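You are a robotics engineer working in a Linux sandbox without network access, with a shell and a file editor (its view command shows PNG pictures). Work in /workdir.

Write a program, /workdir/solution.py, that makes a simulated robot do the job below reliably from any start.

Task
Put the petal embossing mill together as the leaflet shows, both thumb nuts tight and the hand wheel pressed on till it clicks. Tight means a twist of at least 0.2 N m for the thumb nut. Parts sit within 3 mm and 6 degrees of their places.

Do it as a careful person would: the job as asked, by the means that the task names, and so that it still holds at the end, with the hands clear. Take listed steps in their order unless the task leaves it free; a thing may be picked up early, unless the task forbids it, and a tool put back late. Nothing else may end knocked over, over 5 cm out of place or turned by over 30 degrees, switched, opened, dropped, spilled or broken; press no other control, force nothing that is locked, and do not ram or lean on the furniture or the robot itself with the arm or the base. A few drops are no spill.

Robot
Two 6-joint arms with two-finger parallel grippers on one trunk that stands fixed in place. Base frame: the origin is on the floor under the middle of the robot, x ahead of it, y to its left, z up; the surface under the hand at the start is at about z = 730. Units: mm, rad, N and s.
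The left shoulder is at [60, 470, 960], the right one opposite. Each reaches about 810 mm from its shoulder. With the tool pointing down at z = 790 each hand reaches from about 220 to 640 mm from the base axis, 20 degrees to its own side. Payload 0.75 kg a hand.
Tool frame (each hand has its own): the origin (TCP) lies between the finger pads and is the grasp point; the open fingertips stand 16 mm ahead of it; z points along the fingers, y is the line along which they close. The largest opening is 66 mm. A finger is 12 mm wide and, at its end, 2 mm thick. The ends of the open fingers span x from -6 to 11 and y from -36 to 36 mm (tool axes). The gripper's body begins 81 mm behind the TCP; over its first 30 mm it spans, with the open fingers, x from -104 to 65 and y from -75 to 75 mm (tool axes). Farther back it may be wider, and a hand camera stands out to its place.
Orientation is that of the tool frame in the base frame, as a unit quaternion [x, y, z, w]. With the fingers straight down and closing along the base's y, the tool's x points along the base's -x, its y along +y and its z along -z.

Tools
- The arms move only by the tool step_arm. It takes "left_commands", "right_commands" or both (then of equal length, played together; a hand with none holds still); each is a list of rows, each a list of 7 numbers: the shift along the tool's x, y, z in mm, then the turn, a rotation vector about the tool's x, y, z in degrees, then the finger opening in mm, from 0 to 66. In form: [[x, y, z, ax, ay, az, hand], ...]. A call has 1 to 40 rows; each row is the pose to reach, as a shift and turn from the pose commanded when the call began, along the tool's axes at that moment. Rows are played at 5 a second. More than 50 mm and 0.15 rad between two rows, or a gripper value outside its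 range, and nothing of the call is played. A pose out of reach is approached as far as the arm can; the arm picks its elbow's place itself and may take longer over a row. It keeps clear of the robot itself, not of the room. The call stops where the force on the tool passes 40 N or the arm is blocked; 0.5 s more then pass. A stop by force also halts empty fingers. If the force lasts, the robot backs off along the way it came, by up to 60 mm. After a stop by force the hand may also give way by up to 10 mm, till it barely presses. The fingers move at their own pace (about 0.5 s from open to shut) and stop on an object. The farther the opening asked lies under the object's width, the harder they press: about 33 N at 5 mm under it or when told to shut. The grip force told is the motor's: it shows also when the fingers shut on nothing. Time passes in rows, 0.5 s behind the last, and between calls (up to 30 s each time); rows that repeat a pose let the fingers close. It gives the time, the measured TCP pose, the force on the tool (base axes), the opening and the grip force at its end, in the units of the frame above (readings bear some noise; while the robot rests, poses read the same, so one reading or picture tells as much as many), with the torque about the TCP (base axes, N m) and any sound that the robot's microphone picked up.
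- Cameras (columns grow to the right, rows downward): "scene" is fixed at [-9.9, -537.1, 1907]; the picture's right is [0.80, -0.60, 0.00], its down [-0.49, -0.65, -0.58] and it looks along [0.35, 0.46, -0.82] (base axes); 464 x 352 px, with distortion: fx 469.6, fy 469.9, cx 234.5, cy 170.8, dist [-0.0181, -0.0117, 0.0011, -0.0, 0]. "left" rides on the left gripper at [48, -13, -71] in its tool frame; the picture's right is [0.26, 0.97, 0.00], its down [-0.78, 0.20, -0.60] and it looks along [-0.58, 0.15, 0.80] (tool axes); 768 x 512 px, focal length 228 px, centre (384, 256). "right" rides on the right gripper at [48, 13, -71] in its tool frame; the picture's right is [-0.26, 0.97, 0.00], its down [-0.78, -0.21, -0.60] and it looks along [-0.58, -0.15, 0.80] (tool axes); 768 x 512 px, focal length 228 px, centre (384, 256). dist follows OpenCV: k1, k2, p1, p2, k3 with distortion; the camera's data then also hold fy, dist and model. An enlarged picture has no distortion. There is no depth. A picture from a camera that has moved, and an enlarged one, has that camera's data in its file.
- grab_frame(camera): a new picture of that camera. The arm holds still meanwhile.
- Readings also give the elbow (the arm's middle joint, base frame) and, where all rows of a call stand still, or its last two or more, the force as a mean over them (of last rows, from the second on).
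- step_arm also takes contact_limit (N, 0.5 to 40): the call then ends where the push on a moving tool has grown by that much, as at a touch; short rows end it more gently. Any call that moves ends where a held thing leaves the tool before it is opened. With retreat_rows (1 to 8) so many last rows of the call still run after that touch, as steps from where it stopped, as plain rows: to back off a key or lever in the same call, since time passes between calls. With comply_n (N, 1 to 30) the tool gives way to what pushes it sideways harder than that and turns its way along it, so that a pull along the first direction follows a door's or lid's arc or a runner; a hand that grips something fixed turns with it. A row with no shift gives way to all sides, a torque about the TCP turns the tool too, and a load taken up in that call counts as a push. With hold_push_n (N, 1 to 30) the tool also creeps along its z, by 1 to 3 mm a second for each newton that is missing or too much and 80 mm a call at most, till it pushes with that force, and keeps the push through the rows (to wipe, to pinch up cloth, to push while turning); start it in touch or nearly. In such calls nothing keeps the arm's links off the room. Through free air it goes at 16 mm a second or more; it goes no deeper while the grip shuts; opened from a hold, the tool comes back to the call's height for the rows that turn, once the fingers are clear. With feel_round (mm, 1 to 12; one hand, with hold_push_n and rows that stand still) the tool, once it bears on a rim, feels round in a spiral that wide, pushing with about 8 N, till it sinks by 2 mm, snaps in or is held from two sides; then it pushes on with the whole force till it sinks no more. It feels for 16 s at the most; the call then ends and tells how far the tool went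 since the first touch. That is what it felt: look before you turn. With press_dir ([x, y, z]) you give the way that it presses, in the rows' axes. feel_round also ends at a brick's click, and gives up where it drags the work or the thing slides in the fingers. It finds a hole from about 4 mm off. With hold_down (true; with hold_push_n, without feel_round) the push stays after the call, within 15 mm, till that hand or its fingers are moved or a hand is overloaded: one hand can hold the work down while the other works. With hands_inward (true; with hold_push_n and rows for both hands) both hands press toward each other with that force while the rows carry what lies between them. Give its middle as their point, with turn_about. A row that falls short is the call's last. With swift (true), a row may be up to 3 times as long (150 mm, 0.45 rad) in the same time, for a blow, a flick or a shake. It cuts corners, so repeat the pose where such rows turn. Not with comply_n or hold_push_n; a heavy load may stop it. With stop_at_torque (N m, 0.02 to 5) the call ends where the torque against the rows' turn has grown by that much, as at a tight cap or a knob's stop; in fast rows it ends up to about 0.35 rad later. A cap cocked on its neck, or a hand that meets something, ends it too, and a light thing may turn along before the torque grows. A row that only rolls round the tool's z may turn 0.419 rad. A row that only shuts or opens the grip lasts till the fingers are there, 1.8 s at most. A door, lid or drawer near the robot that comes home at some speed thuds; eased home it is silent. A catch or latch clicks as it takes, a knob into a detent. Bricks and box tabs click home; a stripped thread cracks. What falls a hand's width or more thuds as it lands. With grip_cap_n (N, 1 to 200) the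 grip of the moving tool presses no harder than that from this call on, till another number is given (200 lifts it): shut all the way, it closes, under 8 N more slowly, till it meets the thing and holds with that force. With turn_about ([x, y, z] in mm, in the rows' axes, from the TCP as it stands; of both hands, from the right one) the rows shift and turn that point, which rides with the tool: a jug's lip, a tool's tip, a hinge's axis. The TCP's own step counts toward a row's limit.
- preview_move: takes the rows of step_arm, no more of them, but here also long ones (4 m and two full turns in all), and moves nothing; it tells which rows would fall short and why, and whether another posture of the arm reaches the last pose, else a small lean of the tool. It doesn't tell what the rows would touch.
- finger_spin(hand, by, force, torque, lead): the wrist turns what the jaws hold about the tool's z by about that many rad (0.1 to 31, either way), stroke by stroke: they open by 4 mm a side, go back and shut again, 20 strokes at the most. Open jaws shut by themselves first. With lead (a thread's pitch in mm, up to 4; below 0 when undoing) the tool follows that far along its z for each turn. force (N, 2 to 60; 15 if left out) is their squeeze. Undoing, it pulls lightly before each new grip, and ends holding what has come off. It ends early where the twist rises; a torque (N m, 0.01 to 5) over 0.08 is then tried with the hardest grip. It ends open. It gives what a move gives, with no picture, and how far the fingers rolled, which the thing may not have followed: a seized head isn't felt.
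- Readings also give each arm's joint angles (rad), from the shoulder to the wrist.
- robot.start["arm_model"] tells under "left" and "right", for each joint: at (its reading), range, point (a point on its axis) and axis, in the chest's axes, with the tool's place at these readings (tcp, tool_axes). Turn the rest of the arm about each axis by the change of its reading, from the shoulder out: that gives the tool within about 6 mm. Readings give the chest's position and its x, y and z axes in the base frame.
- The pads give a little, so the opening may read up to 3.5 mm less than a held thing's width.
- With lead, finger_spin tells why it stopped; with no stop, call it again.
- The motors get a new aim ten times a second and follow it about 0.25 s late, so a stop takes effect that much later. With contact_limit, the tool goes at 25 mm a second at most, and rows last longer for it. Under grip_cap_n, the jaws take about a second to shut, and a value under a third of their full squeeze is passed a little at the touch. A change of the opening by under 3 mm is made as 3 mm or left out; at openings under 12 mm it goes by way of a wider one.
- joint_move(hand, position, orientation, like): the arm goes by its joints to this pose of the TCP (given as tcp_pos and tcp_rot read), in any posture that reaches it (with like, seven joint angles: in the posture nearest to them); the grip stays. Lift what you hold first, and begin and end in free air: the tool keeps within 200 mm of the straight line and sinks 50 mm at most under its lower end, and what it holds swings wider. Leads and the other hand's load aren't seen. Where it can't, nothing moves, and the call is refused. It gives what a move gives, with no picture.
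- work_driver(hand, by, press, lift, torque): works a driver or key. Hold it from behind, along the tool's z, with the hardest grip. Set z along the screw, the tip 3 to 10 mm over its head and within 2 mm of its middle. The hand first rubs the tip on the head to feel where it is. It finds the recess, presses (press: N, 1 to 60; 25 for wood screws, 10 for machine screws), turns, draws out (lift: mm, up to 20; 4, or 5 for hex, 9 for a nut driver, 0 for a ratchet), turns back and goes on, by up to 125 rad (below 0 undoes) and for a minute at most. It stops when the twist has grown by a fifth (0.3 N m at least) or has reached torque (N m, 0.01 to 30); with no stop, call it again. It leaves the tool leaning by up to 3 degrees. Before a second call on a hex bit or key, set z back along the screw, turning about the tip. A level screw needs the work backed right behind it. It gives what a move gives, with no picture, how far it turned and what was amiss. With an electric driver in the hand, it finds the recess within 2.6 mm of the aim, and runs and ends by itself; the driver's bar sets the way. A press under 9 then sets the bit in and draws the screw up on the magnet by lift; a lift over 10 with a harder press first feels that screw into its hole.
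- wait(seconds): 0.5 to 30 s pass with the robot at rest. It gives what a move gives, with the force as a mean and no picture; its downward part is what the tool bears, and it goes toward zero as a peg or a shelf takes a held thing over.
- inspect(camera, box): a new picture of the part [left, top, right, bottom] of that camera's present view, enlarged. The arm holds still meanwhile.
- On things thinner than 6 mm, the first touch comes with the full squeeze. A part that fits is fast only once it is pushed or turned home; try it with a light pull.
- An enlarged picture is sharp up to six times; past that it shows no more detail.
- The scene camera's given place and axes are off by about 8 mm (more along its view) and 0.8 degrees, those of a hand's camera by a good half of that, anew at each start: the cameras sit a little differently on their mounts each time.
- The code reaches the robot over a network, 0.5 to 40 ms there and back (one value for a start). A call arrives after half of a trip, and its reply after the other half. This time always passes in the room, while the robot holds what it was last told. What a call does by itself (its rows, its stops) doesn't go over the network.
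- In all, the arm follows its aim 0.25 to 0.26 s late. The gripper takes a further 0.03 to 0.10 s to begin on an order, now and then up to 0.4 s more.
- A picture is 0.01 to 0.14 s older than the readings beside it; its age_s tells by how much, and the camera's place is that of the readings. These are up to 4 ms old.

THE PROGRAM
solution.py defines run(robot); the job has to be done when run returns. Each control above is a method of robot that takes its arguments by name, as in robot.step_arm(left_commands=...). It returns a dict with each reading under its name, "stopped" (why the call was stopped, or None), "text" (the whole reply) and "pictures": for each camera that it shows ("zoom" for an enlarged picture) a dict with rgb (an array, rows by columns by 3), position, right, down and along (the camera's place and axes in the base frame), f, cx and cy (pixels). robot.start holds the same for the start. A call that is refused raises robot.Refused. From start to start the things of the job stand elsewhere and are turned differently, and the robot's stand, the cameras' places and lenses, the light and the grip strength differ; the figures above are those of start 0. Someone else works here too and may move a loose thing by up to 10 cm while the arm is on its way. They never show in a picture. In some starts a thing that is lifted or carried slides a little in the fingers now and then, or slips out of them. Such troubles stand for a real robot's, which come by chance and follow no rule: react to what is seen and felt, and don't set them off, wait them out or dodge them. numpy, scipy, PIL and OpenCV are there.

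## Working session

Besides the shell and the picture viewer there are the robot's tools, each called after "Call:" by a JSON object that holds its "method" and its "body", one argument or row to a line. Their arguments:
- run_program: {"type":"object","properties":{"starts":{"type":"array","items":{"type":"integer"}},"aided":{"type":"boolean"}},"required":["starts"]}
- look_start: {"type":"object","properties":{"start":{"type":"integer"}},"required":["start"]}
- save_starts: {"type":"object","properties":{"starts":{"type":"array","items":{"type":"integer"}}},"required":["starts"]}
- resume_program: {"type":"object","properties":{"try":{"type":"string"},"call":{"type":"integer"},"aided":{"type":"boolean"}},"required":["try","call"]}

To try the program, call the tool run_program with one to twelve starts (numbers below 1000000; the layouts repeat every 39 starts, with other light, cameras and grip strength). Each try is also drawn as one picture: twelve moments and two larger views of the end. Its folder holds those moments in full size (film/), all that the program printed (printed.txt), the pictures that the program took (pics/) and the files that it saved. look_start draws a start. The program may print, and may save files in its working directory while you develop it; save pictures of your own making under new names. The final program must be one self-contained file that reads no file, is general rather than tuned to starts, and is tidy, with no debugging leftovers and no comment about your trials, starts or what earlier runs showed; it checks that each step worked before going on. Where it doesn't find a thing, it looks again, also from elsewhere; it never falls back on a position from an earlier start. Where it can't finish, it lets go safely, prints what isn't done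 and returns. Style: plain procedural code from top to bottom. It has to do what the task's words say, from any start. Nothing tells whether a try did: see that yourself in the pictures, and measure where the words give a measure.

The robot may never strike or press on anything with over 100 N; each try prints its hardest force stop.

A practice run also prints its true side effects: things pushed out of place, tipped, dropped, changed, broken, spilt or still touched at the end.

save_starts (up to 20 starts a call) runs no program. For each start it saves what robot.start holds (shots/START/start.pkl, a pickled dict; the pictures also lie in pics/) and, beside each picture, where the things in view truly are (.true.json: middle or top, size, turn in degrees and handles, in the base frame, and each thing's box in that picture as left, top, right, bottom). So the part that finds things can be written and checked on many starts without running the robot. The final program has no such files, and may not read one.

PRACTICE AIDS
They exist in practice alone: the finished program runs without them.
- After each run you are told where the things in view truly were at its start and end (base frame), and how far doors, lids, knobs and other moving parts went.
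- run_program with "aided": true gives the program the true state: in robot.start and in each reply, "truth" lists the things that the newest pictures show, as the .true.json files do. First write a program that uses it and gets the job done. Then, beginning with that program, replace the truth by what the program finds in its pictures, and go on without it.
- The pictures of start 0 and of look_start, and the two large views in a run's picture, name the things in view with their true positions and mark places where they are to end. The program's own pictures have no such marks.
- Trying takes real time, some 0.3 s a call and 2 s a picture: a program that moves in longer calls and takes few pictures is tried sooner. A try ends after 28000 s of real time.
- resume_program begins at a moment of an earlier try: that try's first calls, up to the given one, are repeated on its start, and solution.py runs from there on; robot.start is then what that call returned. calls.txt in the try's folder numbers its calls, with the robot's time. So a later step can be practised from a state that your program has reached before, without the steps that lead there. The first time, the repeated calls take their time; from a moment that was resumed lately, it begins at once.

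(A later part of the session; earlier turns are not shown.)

```bash
cd /workdir; cat src/e_world.py
```

```text
# ---------------------------------------------------------------- looking

BLOB_AREAS = {'rubber roller': (600, 3300), 'hand wheel': (700, 3300), 'brass roller': (700, 3300), 'bridge plate': (2500, 11000),
              'feed table': (700, 5000), 'thumb nut': (90, 800), 'pressure block': (100, 1200), 'bearing block': (170, 1800)}


def place_view(V):
    V.camera = camera_pose(V.hand, V.q, offsets_of(V.hand))
    V.eye, V.tool = V.camera[:3, 3], tool_pose(V.hand, V.q)
    V.own = [(V.gripper, V.tool), (STAND, np.eye(4))]
    return V


def hand_view(h, picture):
    arm = W.arms[h]
    V = view(picture, np.eye(4))
    as_read = pose(np.array([picture[k] for k in ('right', 'down', 'along')]).T, picture['position'])
    V.hand, V.tint, V.gripper = h, arm.tint, gripper(arm.opening, 1)
    V.q = backward(h, as_read @ inv(CAMERA_MOUNT[h]))
    keep(V) #D
    return place_view(V)


def look(h, centre=None, radius=0.0):
    """A picture by the hand's camera: the whole of it, or enlarged round a place."""
    arm = W.arms[h]
    if centre is not None:
        x = carry(inv(camera_pose(h, arm.q, offsets_of(h))), [centre])[0]
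        depth = max(x[2], 20)
        half = np.array([1.5, 1]) * np.clip(arm.focal * radius * np.linalg.norm(x) / depth ** 2, 43, 256)
        middle = np.clip(arm.focal * x[:2] / depth + [384, 256], half, [768, 512] - half)
        if half[1] < 220:
            corners = np.r_[middle - half, middle + half].round().astype(int).tolist()
            return hand_view(h, W.robot.inspect(camera=h, box=corners)['pictures']['zoom'])
    picture = W.robot.grab_frame(camera=h)['pictures'][h]
    arm.tint = board_tint(picture['rgb'], arm.tint)
    return hand_view(h, picture)


def middle_of(model, T):
    return carry(T, [model.centre])[0]


def look_at(h, thing):
    T = tool_pose(h) @ W.arms[h].grip if thing is W.arms[h].held else thing.T
    return look(h, middle_of(thing.kind.model, T), 1.3 * thing.kind.model.radius + 10)


def find_mount(h, picture):
    """Where the camera truly sits on the hand, from the edges of the fingers in its picture."""
    V, fingers = view(picture, CAMERA_MOUNT[h]), finger_shape(W.arms[h].opening)
    fingers.length = fingers.length * np.where(fingers.at[:, 2] > -36, 1, 1e-4)
    poses = [shift((CAMERA_MOUNT[h][:3, 3] - [4, 0, 0]) * s) for s in (-0.12, -0.06, 0, 0.06, 0.12)]
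    fits = [refine([V], fingers, T, belief(np.eye(4), 5, 0.2), []) for T in sweep(V, fingers, poses, 12, [], 5)]
    best = max(fits, key=lambda f: f.score)
    log('mount', h, best.score, gap(np.eye(4), inv(best.T))[:3]) #D
    return inv(best.T) @ CAMERA_MOUNT[h] if best.score > 0.5 else None


def calibrate(V, fit):
    """Kalman update of the arm's offsets and the frame's place from a sighting of the frame."""
    centre = shift(W.frame.centre)
    sighted = inv(V.camera) @ fit.T @ centre
    noise = 4 * np.linalg.inv(fit.weight) + np.diag(np.repeat([0.5, 0.15 * DEG], 3) ** 2)
    steps = np.tile(np.repeat([1e-4, 1e-4, 0.02, 1e-4], 3), 2).tolist() + [0.02, 0.02, 0.02, 1e-4]

    def miss(state):
        return gap(frame_pose(state) @ centre, camera_pose(V.hand, V.q, offsets_of(V.hand, state)) @ sighted)

    for drift in (0.15, 3, 60):
        spread, state = W.spread + np.diag(np.r_[np.zeros(24), drift, drift, 0, drift / 150] ** 2), W.state
        for _ in range(3):
            now = miss(state)
            J = np.array([(miss(state + d) - now) / d.sum() for d in np.diag(steps)]).T
            surprise, S = now + J @ (W.state - state), J @ spread @ J.T + noise
            gain = spread @ J.T @ np.linalg.inv(S)
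            state = W.state - gain @ surprise
        oddness = surprise @ np.linalg.solve(S, surprise)
        log('  frame', V.hand, fit.score, surprise[:3], surprise[3:] / DEG, oddness, level=1) #D
        if oddness < 30:
            W.state, W.spread = state, spread - gain @ J @ spread
            return True
    return False


def doubt_frame():
    """Allow for the frame having slid a little under a push."""
    W.spread = W.spread + np.diag(np.r_[np.zeros(24), 2, 2, 0, DEG] ** 2)


def covers(V, skip=None):
    """Everything that may hide something from a view."""
    arm = W.arms[V.hand]
    held = [(arm.held.kind.model, V.tool @ arm.grip)] if arm.held and arm.held is not skip else []
    return V.own + held + loose_shapes(skip)


def sight_frame(views, guesses=(), reach=25):
    """Find the frame in views from one posture and learn from it. Gives its pose as these views show it."""
    V, F = views[0], frame_pose()
    others = covers(V) + seated_shapes()
    fits = [] if len(guesses) else [refine(views, W.frame, F, belief(F, 5, 1.5), others)]
    if not fits or fits[0].score < 0.5:
        guesses = guesses if len(guesses) else F @ spin(np.outer([-8, -4, 0, 4, 8], DEG * Z))
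        fits += [refine(views, W.frame, T, belief(T, 20, 5), others, (12, 8, 5, 3, 2, 1.2)) for T in sweep(V, W.frame, guesses, reach, others, 5)]
    fit = max(fits, key=lambda f: f.score, default=None)
    if fit: show(V, W.frame, fit.T, others, f'frame {fit.score:.2f}') #D
    if fit is None or fit.score < 0.42:
        return None
    teal, _, in_view = coverage(V, W.frame, fit.T, ['teal'], others)
    sighted = inv(V.camera) @ fit.T
    if teal < 0.55 or in_view < 0.1 or not calibrate(V, fit):
        return None
    for U in views:
        place_view(U)
    return refine(views, W.frame, V.camera @ sighted, belief(frame_pose(), 0.35, 0.1), covers(V) + seated_shapes(), (2, 1.2)).T


def blobs(V, mask, z, areas):
    """Middles and outlines of the patches of a mask whose size, were they at height z, is within areas."""
    mask = cv2.morphologyEx(mask.astype(np.uint8), cv2.MORPH_OPEN, np.ones((3, 3)))
    n, labels, stats, centres = cv2.connectedComponentsWithStats(cv2.morphologyEx(mask, cv2.MORPH_CLOSE, np.ones((3, 3))))
    found = []
    for i in range(1, n):
        place = on_plane(V, centres[i], z)[0]
        x = project(V, place[None])[1][0]
        area = stats[i, 4] * x[2] ** 3 / V.f ** 2 / np.linalg.norm(x)
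        if areas[0] < area < areas[1] and np.linalg.norm(x) < 650 and place[0] > 140:
            found.append((area, place, np.argwhere(labels == i)[:, ::-1]))
    return [f[1:] for f in sorted(found, key=lambda f: -f[0])]


def find_frame(V):
    """Search a whole picture for the frame."""
    others = covers(V) + seated_shapes()
    for place, _ in blobs(V, colours(V)['teal'], TABLE_Z + 45, (4000, 45000))[:2]:
        guesses = shift(np.r_[place[:2], W.state[26]]) @ turns_about(Z, 60) @ shift([10, 0, 0])
        fits = [refine([V], W.frame, T, belief(T, 20, 5), others, (12, 8, 5, 3, 2, 1.2)) for T in sweep(V, W.frame, guesses, 45, others, 6)]
        fit = max(fits, key=lambda f: f.score, default=None)
        if fit and fit.score > 0.58 and coverage(V, W.frame, fit.T, ['teal'], others)[2] > 0.55:
            W.state[[24, 25, 27]] = fit.T[0, 3], fit.T[1, 3], np.arctan2(fit.T[1, 0], fit.T[0, 0])
            W.spread[[24, 25, 27], [24, 25, 27]] += [100 ** 2, 100 ** 2, 1]
            if calibrate(V, fit):
                W.frame_known = True
                place_view(V)
                return True
    return False


def strain(q):
    """How awkward postures are."""
    limits = np.maximum(np.maximum(JOINT_LOW + 0.22 - q, q - JOINT_HIGH + 0.22), 0) / 0.22
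    stretch = np.maximum(1.1 - q[..., 2], 0) / 0.38
    return np.where(in_reach(q), 0.5 * (limits ** 2).sum(-1) + stretch ** 2 + 0.1 * np.abs(q[..., 3]) + 0.05 * np.abs(q[..., 5]), np.inf)


def viewpoint(h, target, away, tried=()):
    """A posture that shows a place from above and clear of the fingers, unlike the postures tried."""
    arm = W.arms[h]
    grid = np.meshgrid(np.arange(12) * 30 * DEG, np.array([8, 22, 36, 50]) * DEG, np.arange(12) * 30 * DEG, [1, 1.3])
    yaw, tilt, roll, far = [g.ravel() for g in grid]
    R = pointing(yaw, tilt, roll)
    eyes = target - away * far[:, None] * R[..., 2]
    q = joints_for(h, pose(R @ align(unit([0, -0.4, 1]), Z), eyes) @ inv(arm.mount))
    cost = strain(q) + 1.2 * tilt + 2 * (far - 1) + 0.15 * np.abs(q - arm.q).sum(1)
    for other_hand, other in tried:
        eye = camera_pose(other_hand, other, offsets_of(other_hand))[:3, 3]
        cost += 1.5 * np.exp(-((unit(eyes - target) - unit(eye - target)) ** 2).sum(1) / 0.2)
        cost += (other_hand == h) * 0.8 * np.exp(-(q - other)[:, 5] ** 2)
    screens = [(STAND, np.eye(4))] + [s for s in mill_shapes()[:1] if np.linalg.norm(middle_of(*s) - target) > 60]
    shapes = obstacles() + W.leaflet + W.unseen
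    for i in np.argsort(cost)[:min(150, np.isfinite(cost).sum())]:
        if not any(hidden(m, T, eyes[i], target[None], 8)[0] for m, T in screens) and free_room(h, q[i:i + 1], WIDE_OPEN, shapes)[0] > 24:
            return q[i]
    return None


def go_and_see(target, away, tried, hands=None):
    """Bring a camera over a place, by the nearer arm if it can. Gives the hand."""
    for h in hands or sorted(SIDE, key=lambda h: np.linalg.norm(shoulder(h) - target)):
        q = viewpoint(h, target, away, tried)
        if q is not None:
            W.arms[h].fingers = W.arms[h].fingers if W.arms[h].held else WIDE_OPEN
            travel(h, q)
            tried.append((h, q))
            return h
    raise Trouble('a place is out of sight')


def floor_under(place):
    x = carry(inv(W.board), [place])[0]
    return W.board[2, 3] - BOARD_THICKNESS * (abs(x[0]) > BOARD.high[0] or abs(x[1]) > BOARD.high[1])


def likely_rest(kind, T):
    """What is to be believed of a part that seems to lie at T: if it is nearly level, it lies level."""
    ups = (kind.rests[:, None] @ kind.same)[..., 2, :3].reshape(-1, 3) @ T[:3, :3].T
    up, centre = ups[np.argmax(ups[:, 2])], middle_of(kind.model, T)
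    if up[2] < np.cos(8.5 * DEG):
        return belief(T, 5, 5)
    tilt, axis = rotvec(align(up, Z)), T[:3, :3] @ kind.axis
    level = nudge(T, np.r_[0, 0, 0, tilt - axis * (tilt @ axis)], centre)
    height = carry(level, kind.model.corners)[:, 2].min() - floor_under(centre)
    if abs(height) > 3.5:
        return belief(level, [10, 10, 4], [2, 2, 20])
    return belief(shift(-height * Z) @ level, [10, 10, 1.5], [1, 1, 20])


def fit_part(views, kind, T, prior, others, widths=(9, 6, 4, 2.5, 1.5, 1.2)):
    """Refine a part's pose. A round part is kept from turning about its own axis."""
    axis = np.r_[0, 0, 0, T[:3, :3] @ kind.axis]
    fit = refine(views, kind.model, T, Record(T=prior.T, weight=prior.weight + 1e7 * np.outer(axis, axis)), others, widths)
    fit.score /= kind.crisp
    return fit


def best_match(V, kind, poses, reach, others, sd=(6, 8), keep=4):
    """The best fit of a part that starts from any of the poses, judged by its edges and its colour."""
    best = Record(quality=0.0, score=0.0, in_view=0.0, T=poses[0])
    for T in sweep(V, kind.model, poses, reach, others, keep):
        fit = fit_part([V], kind, T, belief(T, *sd), others, (9, 6, 4, 2.5, 1.5))
        inside, rim, in_view = coverage(V, kind.model, fit.T, kind.colours, others)
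        fit.quality = fit.score * min(1, inside / 0.7) * (1 - max(0, rim - 0.25)) * min(1, in_view / 0.45)
        fit.in_view = in_view
        best = max(best, fit, key=lambda f: f.quality)
    return best


def settle(views, kind, T, others):
    """The exact pose of a loose part that lies at about T, or end over end from that."""
    fits = [fit_part(views, kind, U, likely_rest(kind, U), others, (4, 2.5, 1.5, 1.2)) for U in [T] + [T @ twin for twin in kind.twins]]
    log('   settle', [round(f.evidence) for f in fits], [round(f.score, 2) for f in fits]) #D
    return max(fits, key=lambda f: f.evidence + 12 * (f is fits[0])).T


def identify(V, kind, place, lenient):
    """The pose of a part of this kind near a place, however it lies, or None."""
    model, others = kind.model, covers(V) + mill_shapes()
    lying = shift(np.r_[place[:2], floor_under(place) + kind.lifted / 2]) @ turns_about(Z, int(16 + 0.55 * model.radius))[:, None] @ kind.rests
    lying = lying.reshape(-1, 4, 4)
    best = best_match(V, kind, lying, 7 + 0.2 * model.radius, others, keep=6)
    if best.quality < 0.68 and model.radius < 50:
        leaning = [nudge(T, np.r_[0, 0, 3, 23 * DEG * a], middle_of(model, T)) for T in lying for a in (X, Y, -X, -Y)]
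        best = max(best, best_match(V, kind, leaning, 9, others, keep=6), key=lambda f: f.quality)
    show(V, model, best.T, others, f'{kind.name[:7]} {best.score:.2f} {best.quality:.2f}') #D
    if best.quality < (0.45 if lenient else 0.58) or best.in_view < (0.5 if lenient else 0.9):
        return None
    return settle([V], kind, best.T, others)


def find_again(thing, views):
    """Find a part near where it is thought to lie, in views of which the first is the newest."""
    kind, V = thing.kind, views[0]
    others, centre = covers(V, thing) + mill_shapes(), middle_of(kind.model, thing.T)
    poses = [nudge(thing.T, np.r_[0, 0, 0, a * DEG * Z], centre) for a in (0, -5, 5)]
    best = best_match(V, kind, poses, 12, others, keep=3)
    show(V, kind.model, best.T, others, f'again {best.score:.2f} {best.quality:.2f}') #D
    still = np.linalg.norm(middle_of(kind.model, best.T) - centre) < 4
    if best.quality < 0.45 and not (still and best.score > 0.65):
        return False
    thing.T = settle(views if still else views[:1], kind, best.T, others)
    return True


def note_holder(kind, T):
    """A part that lies above the board has its holder under it."""
    low, centre = carry(T, kind.model.corners)[:, 2].min(), middle_of(kind.model, T)
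    if kind.lifted and low > W.board[2, 3] + 3 and not any(np.linalg.norm(U[:2, 3] - centre[:2]) < 30 for _, U in W.holders):
        top = centre[2] - 3 * (kind.name == 'bridge plate') - W.board[2, 3]
        half = [13, 0.62 * (kind.model.high - kind.model.centre)[1] + 5]
        yaw = np.arctan2(-T[0, 1], T[1, 1])
        W.holders.append((solid([box(-half[0], half[0], -half[1], half[1], 0, top)]), pose(turn(yaw * Z), np.r_[centre[:2], W.board[2, 3]])))


def note_wood(V, unexplained):
    """Take wooden things on the board for obstacles."""
    top = W.board[2, 3]
    on_board = silhouette(V, [(solid([box(-155, 155, -395, 395, -1, 0)]), W.board)])
    for place, pixels in blobs(V, colours(V)['wood'] & unexplained & on_board, top + 12, (200, 2500)):
        steep = unit(V.eye - place)[2] > 0.75
        if steep and not any(np.linalg.norm(U[:2, 3] - place[:2]) < 60 for _, U in W.holders):
            low, high = [cv2.convexHull((on_plane(V, pixels, z) - place)[:, :2].astype(np.float32)) for z in (top, top + 20)]
            area, outline = cv2.intersectConvexConvex(low, high)
            if area > 60:
                W.holders.append((solid([prism(outline[:, 0], 2, 0, 24)]), shift(np.r_[place[:2], top])))
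                log('holder at', place, area) #D


def missing(name):
    return sum(n == name for n, _ in SEATS) - sum(t.kind.name == name for t in W.things)


def scan(V, lenient=False):
    """Bring the list of loose parts up to date with a whole picture just taken. Only if lenient do half hidden ones count."""
    for thing in [t for t in W.things if t.seat is None and not any(t is a.held for a in W.arms.values())]:
        pixel, x = project(V, middle_of(thing.kind.model, thing.T)[None])
        if 30 < x[0, 2] < 450 and (pixel > 25).all() and (pixel < V.size - 25).all():
            inside, _, in_view = coverage(V, thing.kind.model, thing.T, thing.kind.colours, covers(V, thing) + mill_shapes())
            if in_view > 0.7 and inside < 0.2 and not find_again(thing, [look_at(V.hand, thing)]):
                log('gone', thing.kind.name, inside) #D
                W.things = [t for t in W.things if t is not thing]
    close_ups, by_hand = [], silhouette(V, V.own[:1], 5)
    for name, areas in BLOB_AREAS.items():
        kind = W.kinds[name]
        unexplained = ~silhouette(V, covers(V) + mill_shapes(), 2)
        for place, pixels in blobs(V, colours(V)[kind.colours[0]] & unexplained, W.board[2, 3] + 15, areas):
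            x = carry(inv(W.board), [place])[0]
            whole = (pixels > 1).all() and (pixels < V.size - 2).all() and not by_hand[pixels[:, 1], pixels[:, 0]].any()
            if missing(name) <= 0 or not whole or not -215 < x[0] < 215 + 60 * lenient or abs(x[1]) > 560 or np.linalg.norm(place - V.eye) > 480:
                continue
            size = 1.35 * kind.model.radius + 10
            near = [U for U, p, r in close_ups if np.linalg.norm(p - place) < 10 and size <= r < 1.7 * size]
            U = near[0] if near else look(V.hand, place, size)
            close_ups.append((U, place, size))
            T = identify(U, kind, place, lenient)
            if T is not None and all(np.linalg.norm(middle_of(*s) - middle_of(kind.model, T)) > 14 for s in loose_shapes()):
                W.things.append(Record(kind=kind, T=T, seat=None))
                note_holder(kind, T)
                log('found', name, middle_of(kind.model, T), 'up', T[2, :3], 'yaw', np.arctan2(T[1, 0], T[0, 0]) / DEG) #D
    note_wood(V, ~silhouette(V, covers(V) + mill_shapes(), 3))


BOARD = shape([box(-170, 170, -410, 410, -BOARD_THICKNESS, 0)], step=6)
WALL = solid([box(-600, 900, 560, 900, -90, 900)])


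def find_board(views):
    """Fit the board to the purple in the views; behind it the leaflet stands."""
    points = []
    for V in map(place_view, views):
        for _, pixels in blobs(V, colours(V)['board'], W.state[26], (15000, np.inf)):
            points.append(on_plane(V, pixels[::5], W.state[26])[:, :2])
    if not points:
        raise Trouble('the board is not to be seen')
    centre, size, angle = cv2.minAreaRect(np.vstack(points).astype(np.float32))
    yaw = ((angle + 90 * (size[0] > size[1]) + 90) % 180 - 90) * DEG
    T = pose(turn(yaw * Z), np.r_[centre, W.state[26]])
    W.board = refine(views, BOARD, T, belief(T, [30, 30, 0.1], [0.01, 0.01, 3]), [], (16, 10, 6, 3, 2)).T
    W.fixed = [(STAND, np.eye(4)), (BOARD, W.board), (solid([box(-600, 900, -1200, 1200, -90, -BOARD_THICKNESS)]), W.board),
               (WALL, W.board)]
    W.leaflet = [(solid([prism([[205, -9], [400, 270], [500, 270], [500, -9]], 1, -330, 330)]), W.board)]
    W.unseen = [(solid([box(-220, 260, -520, 520, 0, 40)]), W.board)]
    log('board', W.board[:3, 3], rotvec(W.board) / DEG, size) #D


def search(names, places=None):
    """Look over the board, from ever new sides, until no part of these kinds is missing."""
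    tried = []
    grid = [(0, 270), (0, -270), (110, 0), (-130, 0), (130, 330), (130, -330), (-140, 330), (-140, -330), (130, 150), (130, -150)]
    targets = list(places or []) + list(carry(W.board, np.c_[grid, np.zeros(len(grid))]))
    for k, target in enumerate(targets + targets):
        if all(missing(n) <= 0 for n in names):
            return True
        try:
            scan(look(go_and_see(target, 290, tried)), k >= len(targets))
        except Trouble as trouble:
            log('search:', trouble) #D
            continue
    return all(missing(n) <= 0 for n in names)


def survey():
    """Find the frame, calibrate both arms on it, then find the board and the parts."""
    tried, wide = [], []
    found = any(find_frame(hand_view(h, W.robot.start['pictures'][h])) for h in SIDE)
    for x, y in [(460, 110), (460, -110), (460, 330), (460, -330), (380, 0), (560, 0)]:
        found = found or find_frame(look(go_and_see(np.array([x, y, TABLE_Z]), 380, tried)))
    if not found:
        raise Trouble('the frame is not to be seen')
    for h in ('right', 'left'):
        tried, sightings = [], 0
        while sightings < 3:
            if len(tried) > 7:
                raise Trouble(f'the {h} arm cannot be calibrated on the frame')
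            centre = middle_of(W.frame, frame_pose())
            wide.append(look(go_and_see(centre, 270, tried, [h])))
            sightings += sight_frame([look(h, centre, 130), wide[-1]], reach=40) is not None or find_frame(place_view(wide[-1]))
    find_board(wide)
    scan(wide[-1])
    search(W.kinds)


def begin(robot):
    W.robot, W.frame, W.kinds, W.frame_known = robot, frame_shape(), part_kinds(), False
    W.things, W.holders, W.leaflet, W.unseen, W.lost_at, W.heard = [], [], [], [], None, ''
    W.fixed = [(STAND, np.eye(4)), (solid([box(100, 1300, -1200, 1200, 600, TABLE_Z + 150)]), np.eye(4)),
               (WALL, shift([400, 30, TABLE_Z]))]
    W.state = np.r_[np.zeros(24), 0, 0, TABLE_Z + BOARD_THICKNESS, 0]
    W.spread = np.diag(np.r_[np.tile(np.repeat([2.5 * DEG, 2.5 * DEG, 1.5, 0.4 * DEG], 3), 2), 1, 1, 1.5, 0.01] ** 2)
    W.arms = {h: Record(other=other, held=None, grip=None, width=0.0, fingers=WIDE_OPEN, way=np.zeros(6), trim=np.zeros((2, 6)))
              for h, other in (('left', 'right'), ('right', 'left'))}
    take_in(robot.start)
    for h, arm in W.arms.items():
        picture = robot.start['pictures'][h]
        arm.focal, arm.tint = picture['f'], board_tint(picture['rgb'], np.array([0.12, 0.22, 4.8]))
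        mount = find_mount(h, picture)
        arm.mount = CAMERA_MOUNT[h] if mount is None else mount
    for h in SIDE:
        anchor(h)
```

```bash
cd /workdir; cat src/f_plan.py src/h_finish.py src/y_debug.py src/z_test2.py
```

```text
# ---------------------------------------------------------------- choosing grasps

HANDS = list(SIDE)
BACK_OFF, RELAY_COST, SHOULDER_LOAD = 50.0, 3.0, 12.6


def subset(found, i):
    return Record(**{key: value[i] for key, value in vars(found).items()})


def options(kind, sites, rise, grasps=None, hands=HANDS):
    """All ways in which an arm can hold the part at one of the sites, back off from it and move it by rise."""
    G, widths, costs = (kind.grasps, kind.widths, kind.costs) if grasps is None else grasps
    local = kind.same[:, None] @ G
    site, same, grasp = np.nonzero(np.einsum('ni,sgi->nsg', sites[:, 2, :3], local[..., :3, 2]) < -0.25)
    up = np.einsum('ni,nij->nj', sites[site, 2], local[same, grasp])
    floor = np.minimum(carry(sites, kind.model.skin)[..., 2].min(1), W.board[2, 3])[site]
    body = (up[:, :3] @ np.vstack(BODY).T).min(1) - 6
    tips = (up[:, :3] @ np.vstack([FINGER[0], FINGER[0] * [1, -1, 1]]).T).min(1) - np.abs(up[:, 1]) * (widths[grasp] / 2 + 4)
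    i = np.flatnonzero(up[:, 3] + np.minimum(body, tips) > floor + 0.5)
    site, same, grasp = site[i], same[i], grasp[i]
    T, columns = sites[site] @ local[same, grasp], []
    for h in hands:
        q = joints_for(h, T)
        i = np.flatnonzero(in_reach(q))
        cost = strain(q[i]) + 0.6 * np.arccos(np.clip(-T[i, 2, 2], -1, 1)) ** 2 + costs[grasp[i]] / 2
        load = weight_torques(h, q[i], kind.mass)[:, 1]
        cost += np.where(load < SHOULDER_LOAD, 0.8 * np.maximum(load - SHOULDER_LOAD + 1.5, 0) ** 2, np.inf)
        for U in (T[i] @ shift(-BACK_OFF * Z), shift(rise) @ T[i]):
            there = joints_for(h, U)
            cost += np.where(np.abs(there - q[i]).max(1) < 0.8, 0.3 * strain(there), np.inf)
        i, cost = i[np.isfinite(cost)], cost[np.isfinite(cost)]
        columns.append((np.full(len(i), HANDS.index(h)), site[i], same[i], grasp[i], widths[grasp[i]], T[i], cost))
    return Record(**dict(zip(('hand', 'site', 'same', 'grasp', 'width', 'T', 'cost'), map(np.concatenate, zip(*columns)))))


def crowding(found, rise, play, shapes):
    """The cost of how near the hand comes to things in each option, its fingers opened by play."""
    room, leaflet = np.full((2, len(found.cost)), 25.0)
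    moves = [(0, 0, play), (0, 0.4, 0), (0.35, 0, play), (0, 1, 0), (1, 0, play)]
    for hand, width in set(zip(found.hand, found.width)):
        for back, part, wider in moves:
            i = np.flatnonzero((found.hand == hand) & (found.width == width) & (room > 0.5))
            for i in np.array_split(i, len(i) // 300 + 1) if len(i) else []:
                h, opening = HANDS[hand], min(width + wider, WIDE_OPEN)
                q = joints_for(h, shift(part * rise) @ found.T[i] @ shift(-back * BACK_OFF * Z))
                room[i] = np.minimum(room[i], hand_room(h, q, opening, shapes))
                if back == part == 0:
                    leaflet[i] = hand_room(h, q, opening, W.leaflet)
    return np.where(room > 0.5, 2 * np.maximum(1 - room / 7, 0) ** 2, np.inf) + 0.15 * np.maximum(8 - leaflet, 0)


def cheapest(found, onward, rise, play, shapes, most=900):
    """The option with the least cost, counting what follows it and how near it comes to things. None if there is none."""
    total, best = found.cost + onward, None
    order = np.argsort(total)[:min(most, np.isfinite(total).sum())]
    for k in range(0, len(order), 45):
        i = order[k:k + 45]
        if best and best.cost < total[i[0]] + 0.15:
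            break
        checked = total[i] + crowding(subset(found, i), rise, play, shapes)
        if checked.min() < (best.cost if best else np.inf):
            best = subset(found, i[np.argmin(checked)])
            best.cost, best.h = checked.min(), HANDS[best.hand]
    return best


def least(index, values, size):
    result = np.full(size, np.inf)
    np.minimum.at(result, index, values)
    return result


def seat_options(kind, seat, grasps=None, hands=HANDS):
    """The ways to hold the part in its seat that leave room for the hand."""
    rise = -kind.way * (kind.entry + 20)
    found = options(kind, (frame_pose() @ seat)[None], frame_pose()[:3, :3] @ rise, grasps, hands)
    found.cost += crowding(found, frame_pose()[:3, :3] @ rise, 7, W.fixed + mill_shapes())
    return subset(found, np.isfinite(found.cost))


def free_spots(thing):
    """Places on the board where a part can be laid down."""
    grid = carry(W.board, [[x, y, 12] for x in (-125, -75, -20, 40, 110) for y in np.linspace(-360, 360, 13)])
    room = clearance(grid[:, None], 0, W.holders + mill_shapes() + loose_shapes(thing), 200) - thing.kind.model.radius
    liking, spots = np.minimum(room, 75) - 0.12 * np.linalg.norm(grid[:, :2] - [380, 0], axis=1) - 1000 * (room < 22), []
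    while len(spots) < 8 and liking.max() > -500:
        spots.append(grid[np.argmax(liking)] - 12 * Z)
        liking -= 30 * (np.linalg.norm(grid - spots[-1], axis=1) < 130) + 1000 * (np.linalg.norm(grid - spots[-1], axis=1) < 20)
    return np.array(spots).reshape(-1, 3)


def with_relays(thing, value):
    """Extend the cost of each hand's grasps by ways that lay the part down and take it anew.

    Also gives the places for that, each with the cost from there on.
    """
    kind = thing.kind
    rests = kind.rests[:kind.steady]
    sites = (shift(free_spots(thing))[:, None, None] @ turns_about(Z, 12)[:, None] @ rests).reshape(-1, 4, 4)
    found = options(kind, sites, 30 * Z)
    extra = RELAY_COST + 0.7 * (np.arange(len(sites)) % len(rests) > 0)
    for _ in range(2):
        onward, taken = extra + least(found.site, found.cost + value[found.hand, found.grasp], len(sites)), value
        value = np.minimum(value, least((found.hand, found.grasp), found.cost + onward[found.site], value.shape))
    return value, Record(sites=sites, onward=onward, extra=extra, value=taken)


def best_pick(thing, T, value):
    found = options(thing.kind, T[None], 30 * Z)
    return cheapest(found, value[found.hand, found.grasp], 30 * Z, 12, obstacles(thing))


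def seat_value(kind, seat):
    found = seat_options(kind, seat)
    return least((found.hand, found.grasp), found.cost, (2, len(kind.grasps)))


def plan_pick(thing, seat):
    """The grasp that leads to the seat with the least trouble."""
    value = seat_value(thing.kind, seat)
    choice = best_pick(thing, thing.T, value)
    log('direct', thing.kind.name, choice and (choice.h, choice.cost), 'seat', value.min(1)) #D
    if choice is None or choice.cost > value.min() + RELAY_COST + 1.5:
        choice = best_pick(thing, thing.T, with_relays(thing, value)[0])
    if choice is None:
        raise Trouble(f'there is no way to take the {thing.kind.name}')
    log('pick plan', choice.h, choice.cost, 'width', choice.width, 'tool z', choice.T[:3, 2], 'x', choice.T[:3, 0], 'q', joints_for(choice.h, choice.T)) #D
    return choice


def present_grasp(h):
    arm = W.arms[h]
    return inv(arm.grip)[None], np.array([arm.width]), np.zeros(1)


def plan_relay(h, seat):
    """Where to lay the held part down so that a better grasp is to be had. Without a seat, anywhere."""
    thing = W.arms[h].held
    value = np.zeros((2, len(thing.kind.grasps))) if seat is None else seat_value(thing.kind, seat)
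    relays, best = with_relays(thing, value)[1], None
    found = options(thing.kind, shift(3 * Z) @ relays.sites, 30 * Z, present_grasp(h), [h])
    for _ in range(10):
        choice = cheapest(found, relays.onward[found.site], 30 * Z, 9, obstacles(thing))
        if choice is None or (best and best.cost < choice.cost + 0.3):
            break
        then = best_pick(thing, relays.sites[choice.site], relays.value)
        choice.cost += relays.extra[choice.site] + (then.cost if then else 50) - relays.onward[choice.site]
        relays.onward[choice.site] = np.inf
        best = choice if best is None or choice.cost < best.cost else best
    if best is None:
        raise Trouble(f'there is no place to lay the {thing.kind.name} down')
    log('relay plan', best.cost, relays.sites[best.site][:3, 3], 'up', relays.sites[best.site][2, :3]) #D
    return best


def plan_strokes(kind, seat):
    """The easiest wide stroke round a stud: the hand, its pose on the nut at the start, and the angle."""
    found, n = seat_options(kind, seat), len(kind.same)
    lean = np.arccos(np.clip(-found.T[:, 2, 2], -1, 1))
    cost = least((found.hand, found.grasp, found.same), found.cost + lean, (2, len(kind.grasps), n))
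    steps = np.arange(3, n // 2 + 1)
    total = np.array([np.max([np.roll(cost, k, 2) for k in range(s + 1)], 0) + 9 / s for s in steps])
    for i in np.argsort(total, axis=None)[:np.isfinite(total).sum()]:
        s, hand, grasp, same = np.unravel_index(i, total.shape)
        hold, angle = frame_pose() @ seat @ kind.same[same] @ kind.grasps[grasp], -2 * np.pi * steps[s] / n
        centre = (frame_pose() @ seat)[:3, 3]
        q = joints_for(HANDS[hand], arc(hold, centre, angle))
        if np.abs(np.diff(q, axis=0)).max() < 0.25:
            log('strokes', HANDS[hand], total.ravel()[i], 'angle', angle / DEG, 'tool z', hold[:3, 2], 'x', hold[:3, 0], 'q', q[0], q[len(q) // 2], q[-1]) #D
            return HANDS[hand], shift(-centre) @ hold, angle
    raise Trouble('there is no room to turn the thumb nut')


# ---------------------------------------------------------------- screwing a nut down

TWIST, SLIP_TWIST, MOST_TURNS = 0.33, 0.28, 9.5


def see_nut(h, thing):
    """Where the nut sits on its stud, as this hand's camera sees it."""
    V = look_at(h, thing)
    others, upright = covers(V, thing) + mill_shapes(), shift(thing.T[:3, 3])
    fit = fit_part([V], thing.kind, upright, belief(upright, 3, 0.5), others, (14, 9, 6, 4, 2.5, 1.5, 1.2))
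    if fit.score < 0.5:
        fit = best_match(V, thing.kind, [upright], 12, others)
    show(V, thing.kind.model, fit.T, others, f'nut {fit.score:.2f}') #D
    if fit.score < 0.45:
        raise Trouble('the thumb nut is not to be seen on its stud')
    thing.T = fit.T
    return fit.T[:3, 3]


def stroke(h, centre, angle):
    """Grip the nut and turn it, bearing down a little. Gives how far it went and whether it resisted."""
    arm = W.arms[h]
    set_fingers(h, 0)
    log('  closed', arm.opening, arm.force, arm.torque) #D
    if abs(arm.opening - arm.width + 1.5) > 3:
        raise Trouble('the fingers missed the thumb nut')
    start = tool_pose(h)
    poses = arc(start, centre, angle)
    poses[:, 2, 3] -= np.minimum(0.5 * np.arange(len(poses)), 1.5)
    reply = drive(h, joints_for(h, poses[1:]), stop_at_torque=TWIST)
    done = rotvec(inv(poses[len(poses) // 2]) @ tool_pose(h)) @ start[2, :3] + angle * (len(poses) // 2) / (len(poses) - 1)
    twist = np.dot(reply[h + '_wrist_torque'], tool_pose(h)[:3, 2]) / tool_pose(h)[2, 2]
    log('  stroke', done / DEG, 'miss', gap(tool_pose(h), poses[-1])[:3], gap(tool_pose(h), poses[-1])[3:] / DEG, 'F', reply[h + '_ft_force'], 'M', reply[h + '_wrist_torque'], 'twist', twist, arm.opening, reply['stopped']) #D
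    return done, twist > SLIP_TWIST or bool(reply['stopped'])


def tighten(thing, seat):
    """Screw a nut down stroke by stroke, until it sits on the bridge and resists twice running."""
    h, hold, angle = plan_strokes(thing.kind, seat)
    arm, turned, resisted = W.arms[h], 0.0, 0
    arm.width, arm.fingers = thing.kind.widths[0], thing.kind.widths[0] + 13
    travel(h, joints_for(h, shift(thing.T[:3, 3]) @ hold @ shift(-BACK_OFF * Z)))
    glide(h, shift(see_nut(h, thing)) @ hold @ shift(-12 * Z), 8)
    try:
        while resisted < 2 and -turned < 2 * np.pi * MOST_TURNS:
            centre = see_nut(h, thing)
            miss = gap(tool_pose(h), shift(centre) @ hold)
            log(' nut at', carry(inv(frame_pose()), [centre])[0], 'turned', turned / DEG, 'miss', miss[:3], miss[3:] / DEG); truth_log(h) #D
            if np.linalg.norm(miss[:3]) > 2:
                arrive(h, shift(centre) @ hold, hold[:3, 2], 1.2)
            done, hard = stroke(h, centre, angle)
            turned, resisted = turned + done, (resisted + 1) * hard
            set_fingers(h, arm.width + 13)
            if resisted < 2:
                drive(h, joints_for(h, arc(shift(centre) @ hold, centre, done)[::-1]))
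    finally:
        doubt_frame()
        let_go(h, 13)
    lowered = shift((BRIDGE_TOP - THREAD_TOP) * Z) @ seat
    if resisted < 2 or not check_seat(h, thing, lowered):
        raise Trouble('the thumb nut does not come tight')
    return lowered


# ---------------------------------------------------------------- the job

def mount(name, seat):
    """Put one part in its seat, trying again after a trouble."""
    thing, troubles = None, 0
    for _ in range(3 * ATTEMPTS):
        try:
            thing = thing or put_in(name, seat)
            if thing:
                thing.seat = tighten(thing, seat) if name == 'thumb nut' else seat
                return
        except Trouble as trouble:
            log('TROUBLE', trouble) #D
            troubles += 1
            if troubles == ATTEMPTS:
                raise
            recover()
    raise Trouble(f'no grasp brings the {name} to its place')


def clear_hands():
    """Lay down what is still held and take both hands away from the work."""
    for h in sorted(SIDE, key=lambda h: W.arms[h].held is None):
        for _ in range(3):
            try:
                if W.arms[h].held:
                    put_down(h)
                travel(h, home(h), alone=False)
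                break
            except Trouble:
                recover()


import pickle, time, os
LOG, SHOWN, KEPT, T0, VERBOSE = [], [], [], time.time(), 0
def log(*a, level=0):
    np.set_printoptions(precision=2, suppress=True, linewidth=200)
    s = ' '.join(f'{x:.2f}' if isinstance(x, (float, np.floating)) else str(x) for x in a)
    t = getattr(W, 'reply', {}).get('time_s', 0)
    with open('log.txt', 'a') as f: f.write(f'[{t:6.1f} {time.time()-T0:5.0f}] {s}\n')
def keep(V):
    V.n = len(KEPT); KEPT.append(dict(n=V.n, hand=V.hand, q=V.q, f=V.f, c=V.c, opening=W.arms[V.hand].opening, state=W.state.copy(), tint=V.tint, t=W.reply.get('time_s')))
FITS = []
def show(V, model, T, others, text):
    FITS.append((getattr(V, 'n', -1), text, T if T is not None else [U for m, U in model], V.camera))
    im = (255 * (V.rgb[:, :, ::-1] / 255.) ** 0.75).astype(np.uint8).copy()
    for m, U, col in [(model, T, (0, 255, 255))] if not isinstance(model, list) else [(m, U, c) for (m, U), c in zip(model, [(0, 255, 255), (255, 0, 255), (0, 255, 0)])]:
        oth = [o for o in others if o[0] is not m or np.abs(o[1] - U).max() > 10]
        for p in project(V, carry(U, m.at[visible(V, m, U, oth, 700)]))[0]:
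            cv2.circle(im, tuple(np.round(p * 16).astype(int)), 14, col, -1, cv2.LINE_AA, 4)
    cv2.putText(im, f'{len(SHOWN)} v{getattr(V,"n",-1)} {text}', (5, 28), 0, 0.9, (0, 0, 0), 5); cv2.putText(im, f'{len(SHOWN)} v{getattr(V,"n",-1)} {text}', (5, 28), 0, 0.9, (0, 255, 255), 2)
    cv2.imwrite(f'show_{len(SHOWN):03d}.jpg', im, [1, 80]); SHOWN.append(text); log(f'  show {len(SHOWN)-1} v{getattr(V,"n",-1)}', text)
def dump(name='state.pkl'):
    d = {k: v for k, v in vars(W).items() if k not in ('robot', 'reply')}
    pickle.dump(dict(W=d, kept=KEPT, fits=FITS), open(name, 'wb'))
DRIVES = []
def note_drive(h, learn):
    a = W.arms[h]
    DRIVES.append(dict(h=h, learn=learn, way=a.way.copy(), aim=a.aim, goal=a.goal, q=a.q.copy(), mass=a.held.kind.mass if a.held else 0, force=a.force, t=W.reply['time_s']))
def checkpoint(k):
    log('CHECKPOINT', k, 'time', W.reply['time_s'])
    dump(f'state_{k}.pkl'); pickle.dump(DRIVES, open('drives.pkl', 'wb'))
def restore(robot, fn):
    d = pickle.load(open(fn, 'rb'))['W']
    vars(W).update(d); W.robot, W.frame, W.kinds = robot, frame_shape(), part_kinds()
    for t in W.things: t.kind = W.kinds[t.kind.name]
    W.heard = ''
    take_in(robot.wait(seconds=0.5))
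def resumed(robot):
    """Restores the checkpoint named in /workdir/dev/resume.txt if this is a resumed try; gives the next step."""
    if robot.start['time_s'] < 1: return None
    import glob, re
    for run in open('/workdir/dev/resume.txt').read().split():
        for m in re.finditer(r'CHECKPOINT (\d+) time ([\d.]+)', open(f'/workdir/runs/{run}/log.txt').read()):
            if abs(float(m[2]) - robot.start['time_s']) < 0.06:
                restore(robot, f'/workdir/runs/{run}/state_{m[1]}.pkl'); log('resumed', run, m[1])
                return int(m[1])
    raise RuntimeError(f'no checkpoint at {robot.start["time_s"]}')
def truth_log(h):
    if 'truth' in W.robot.start:
        r = W.robot.inspect(camera=h, box=[234, 156, 534, 356])
        log('   truth', [(t['name'][:5], t['centre'], t.get('yaw'), t.get('tilt')) for t in r.get('truth', []) if t['name'] in ('thumb nut', 'mill frame', 'hand wheel', 'rubber roller') and t['centre'][2] > 780])
def hear(reply):
    odd = [l for l in reply.get('text', '').split('\n') if any(w in l.lower() for w in ('heard',))]
    if odd: log('SOUND', odd, repr(reply.get('heard')))


def run(robot):
    try:
        first = resumed(robot)
        if first is None:
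            begin(robot)
            survey()
            take_in(robot.wait(seconds=0.5)); checkpoint(0)
        if first == 9: doubt_frame()
        for k, (name, place) in list(enumerate(SEATS))[first or 0:LAST]:
            log('=====', k, name)
            mount(name, shift(place))
            take_in(robot.wait(seconds=0.5)); checkpoint(k + 1)
        print('DONE')
    except Trouble as t:
        log('GAVE UP', t); print('GAVE UP', t)
    finally:
        dump(); pickle.dump(DRIVES, open('drives.pkl', 'wb'))
    clear_hands()
LAST = 11
```

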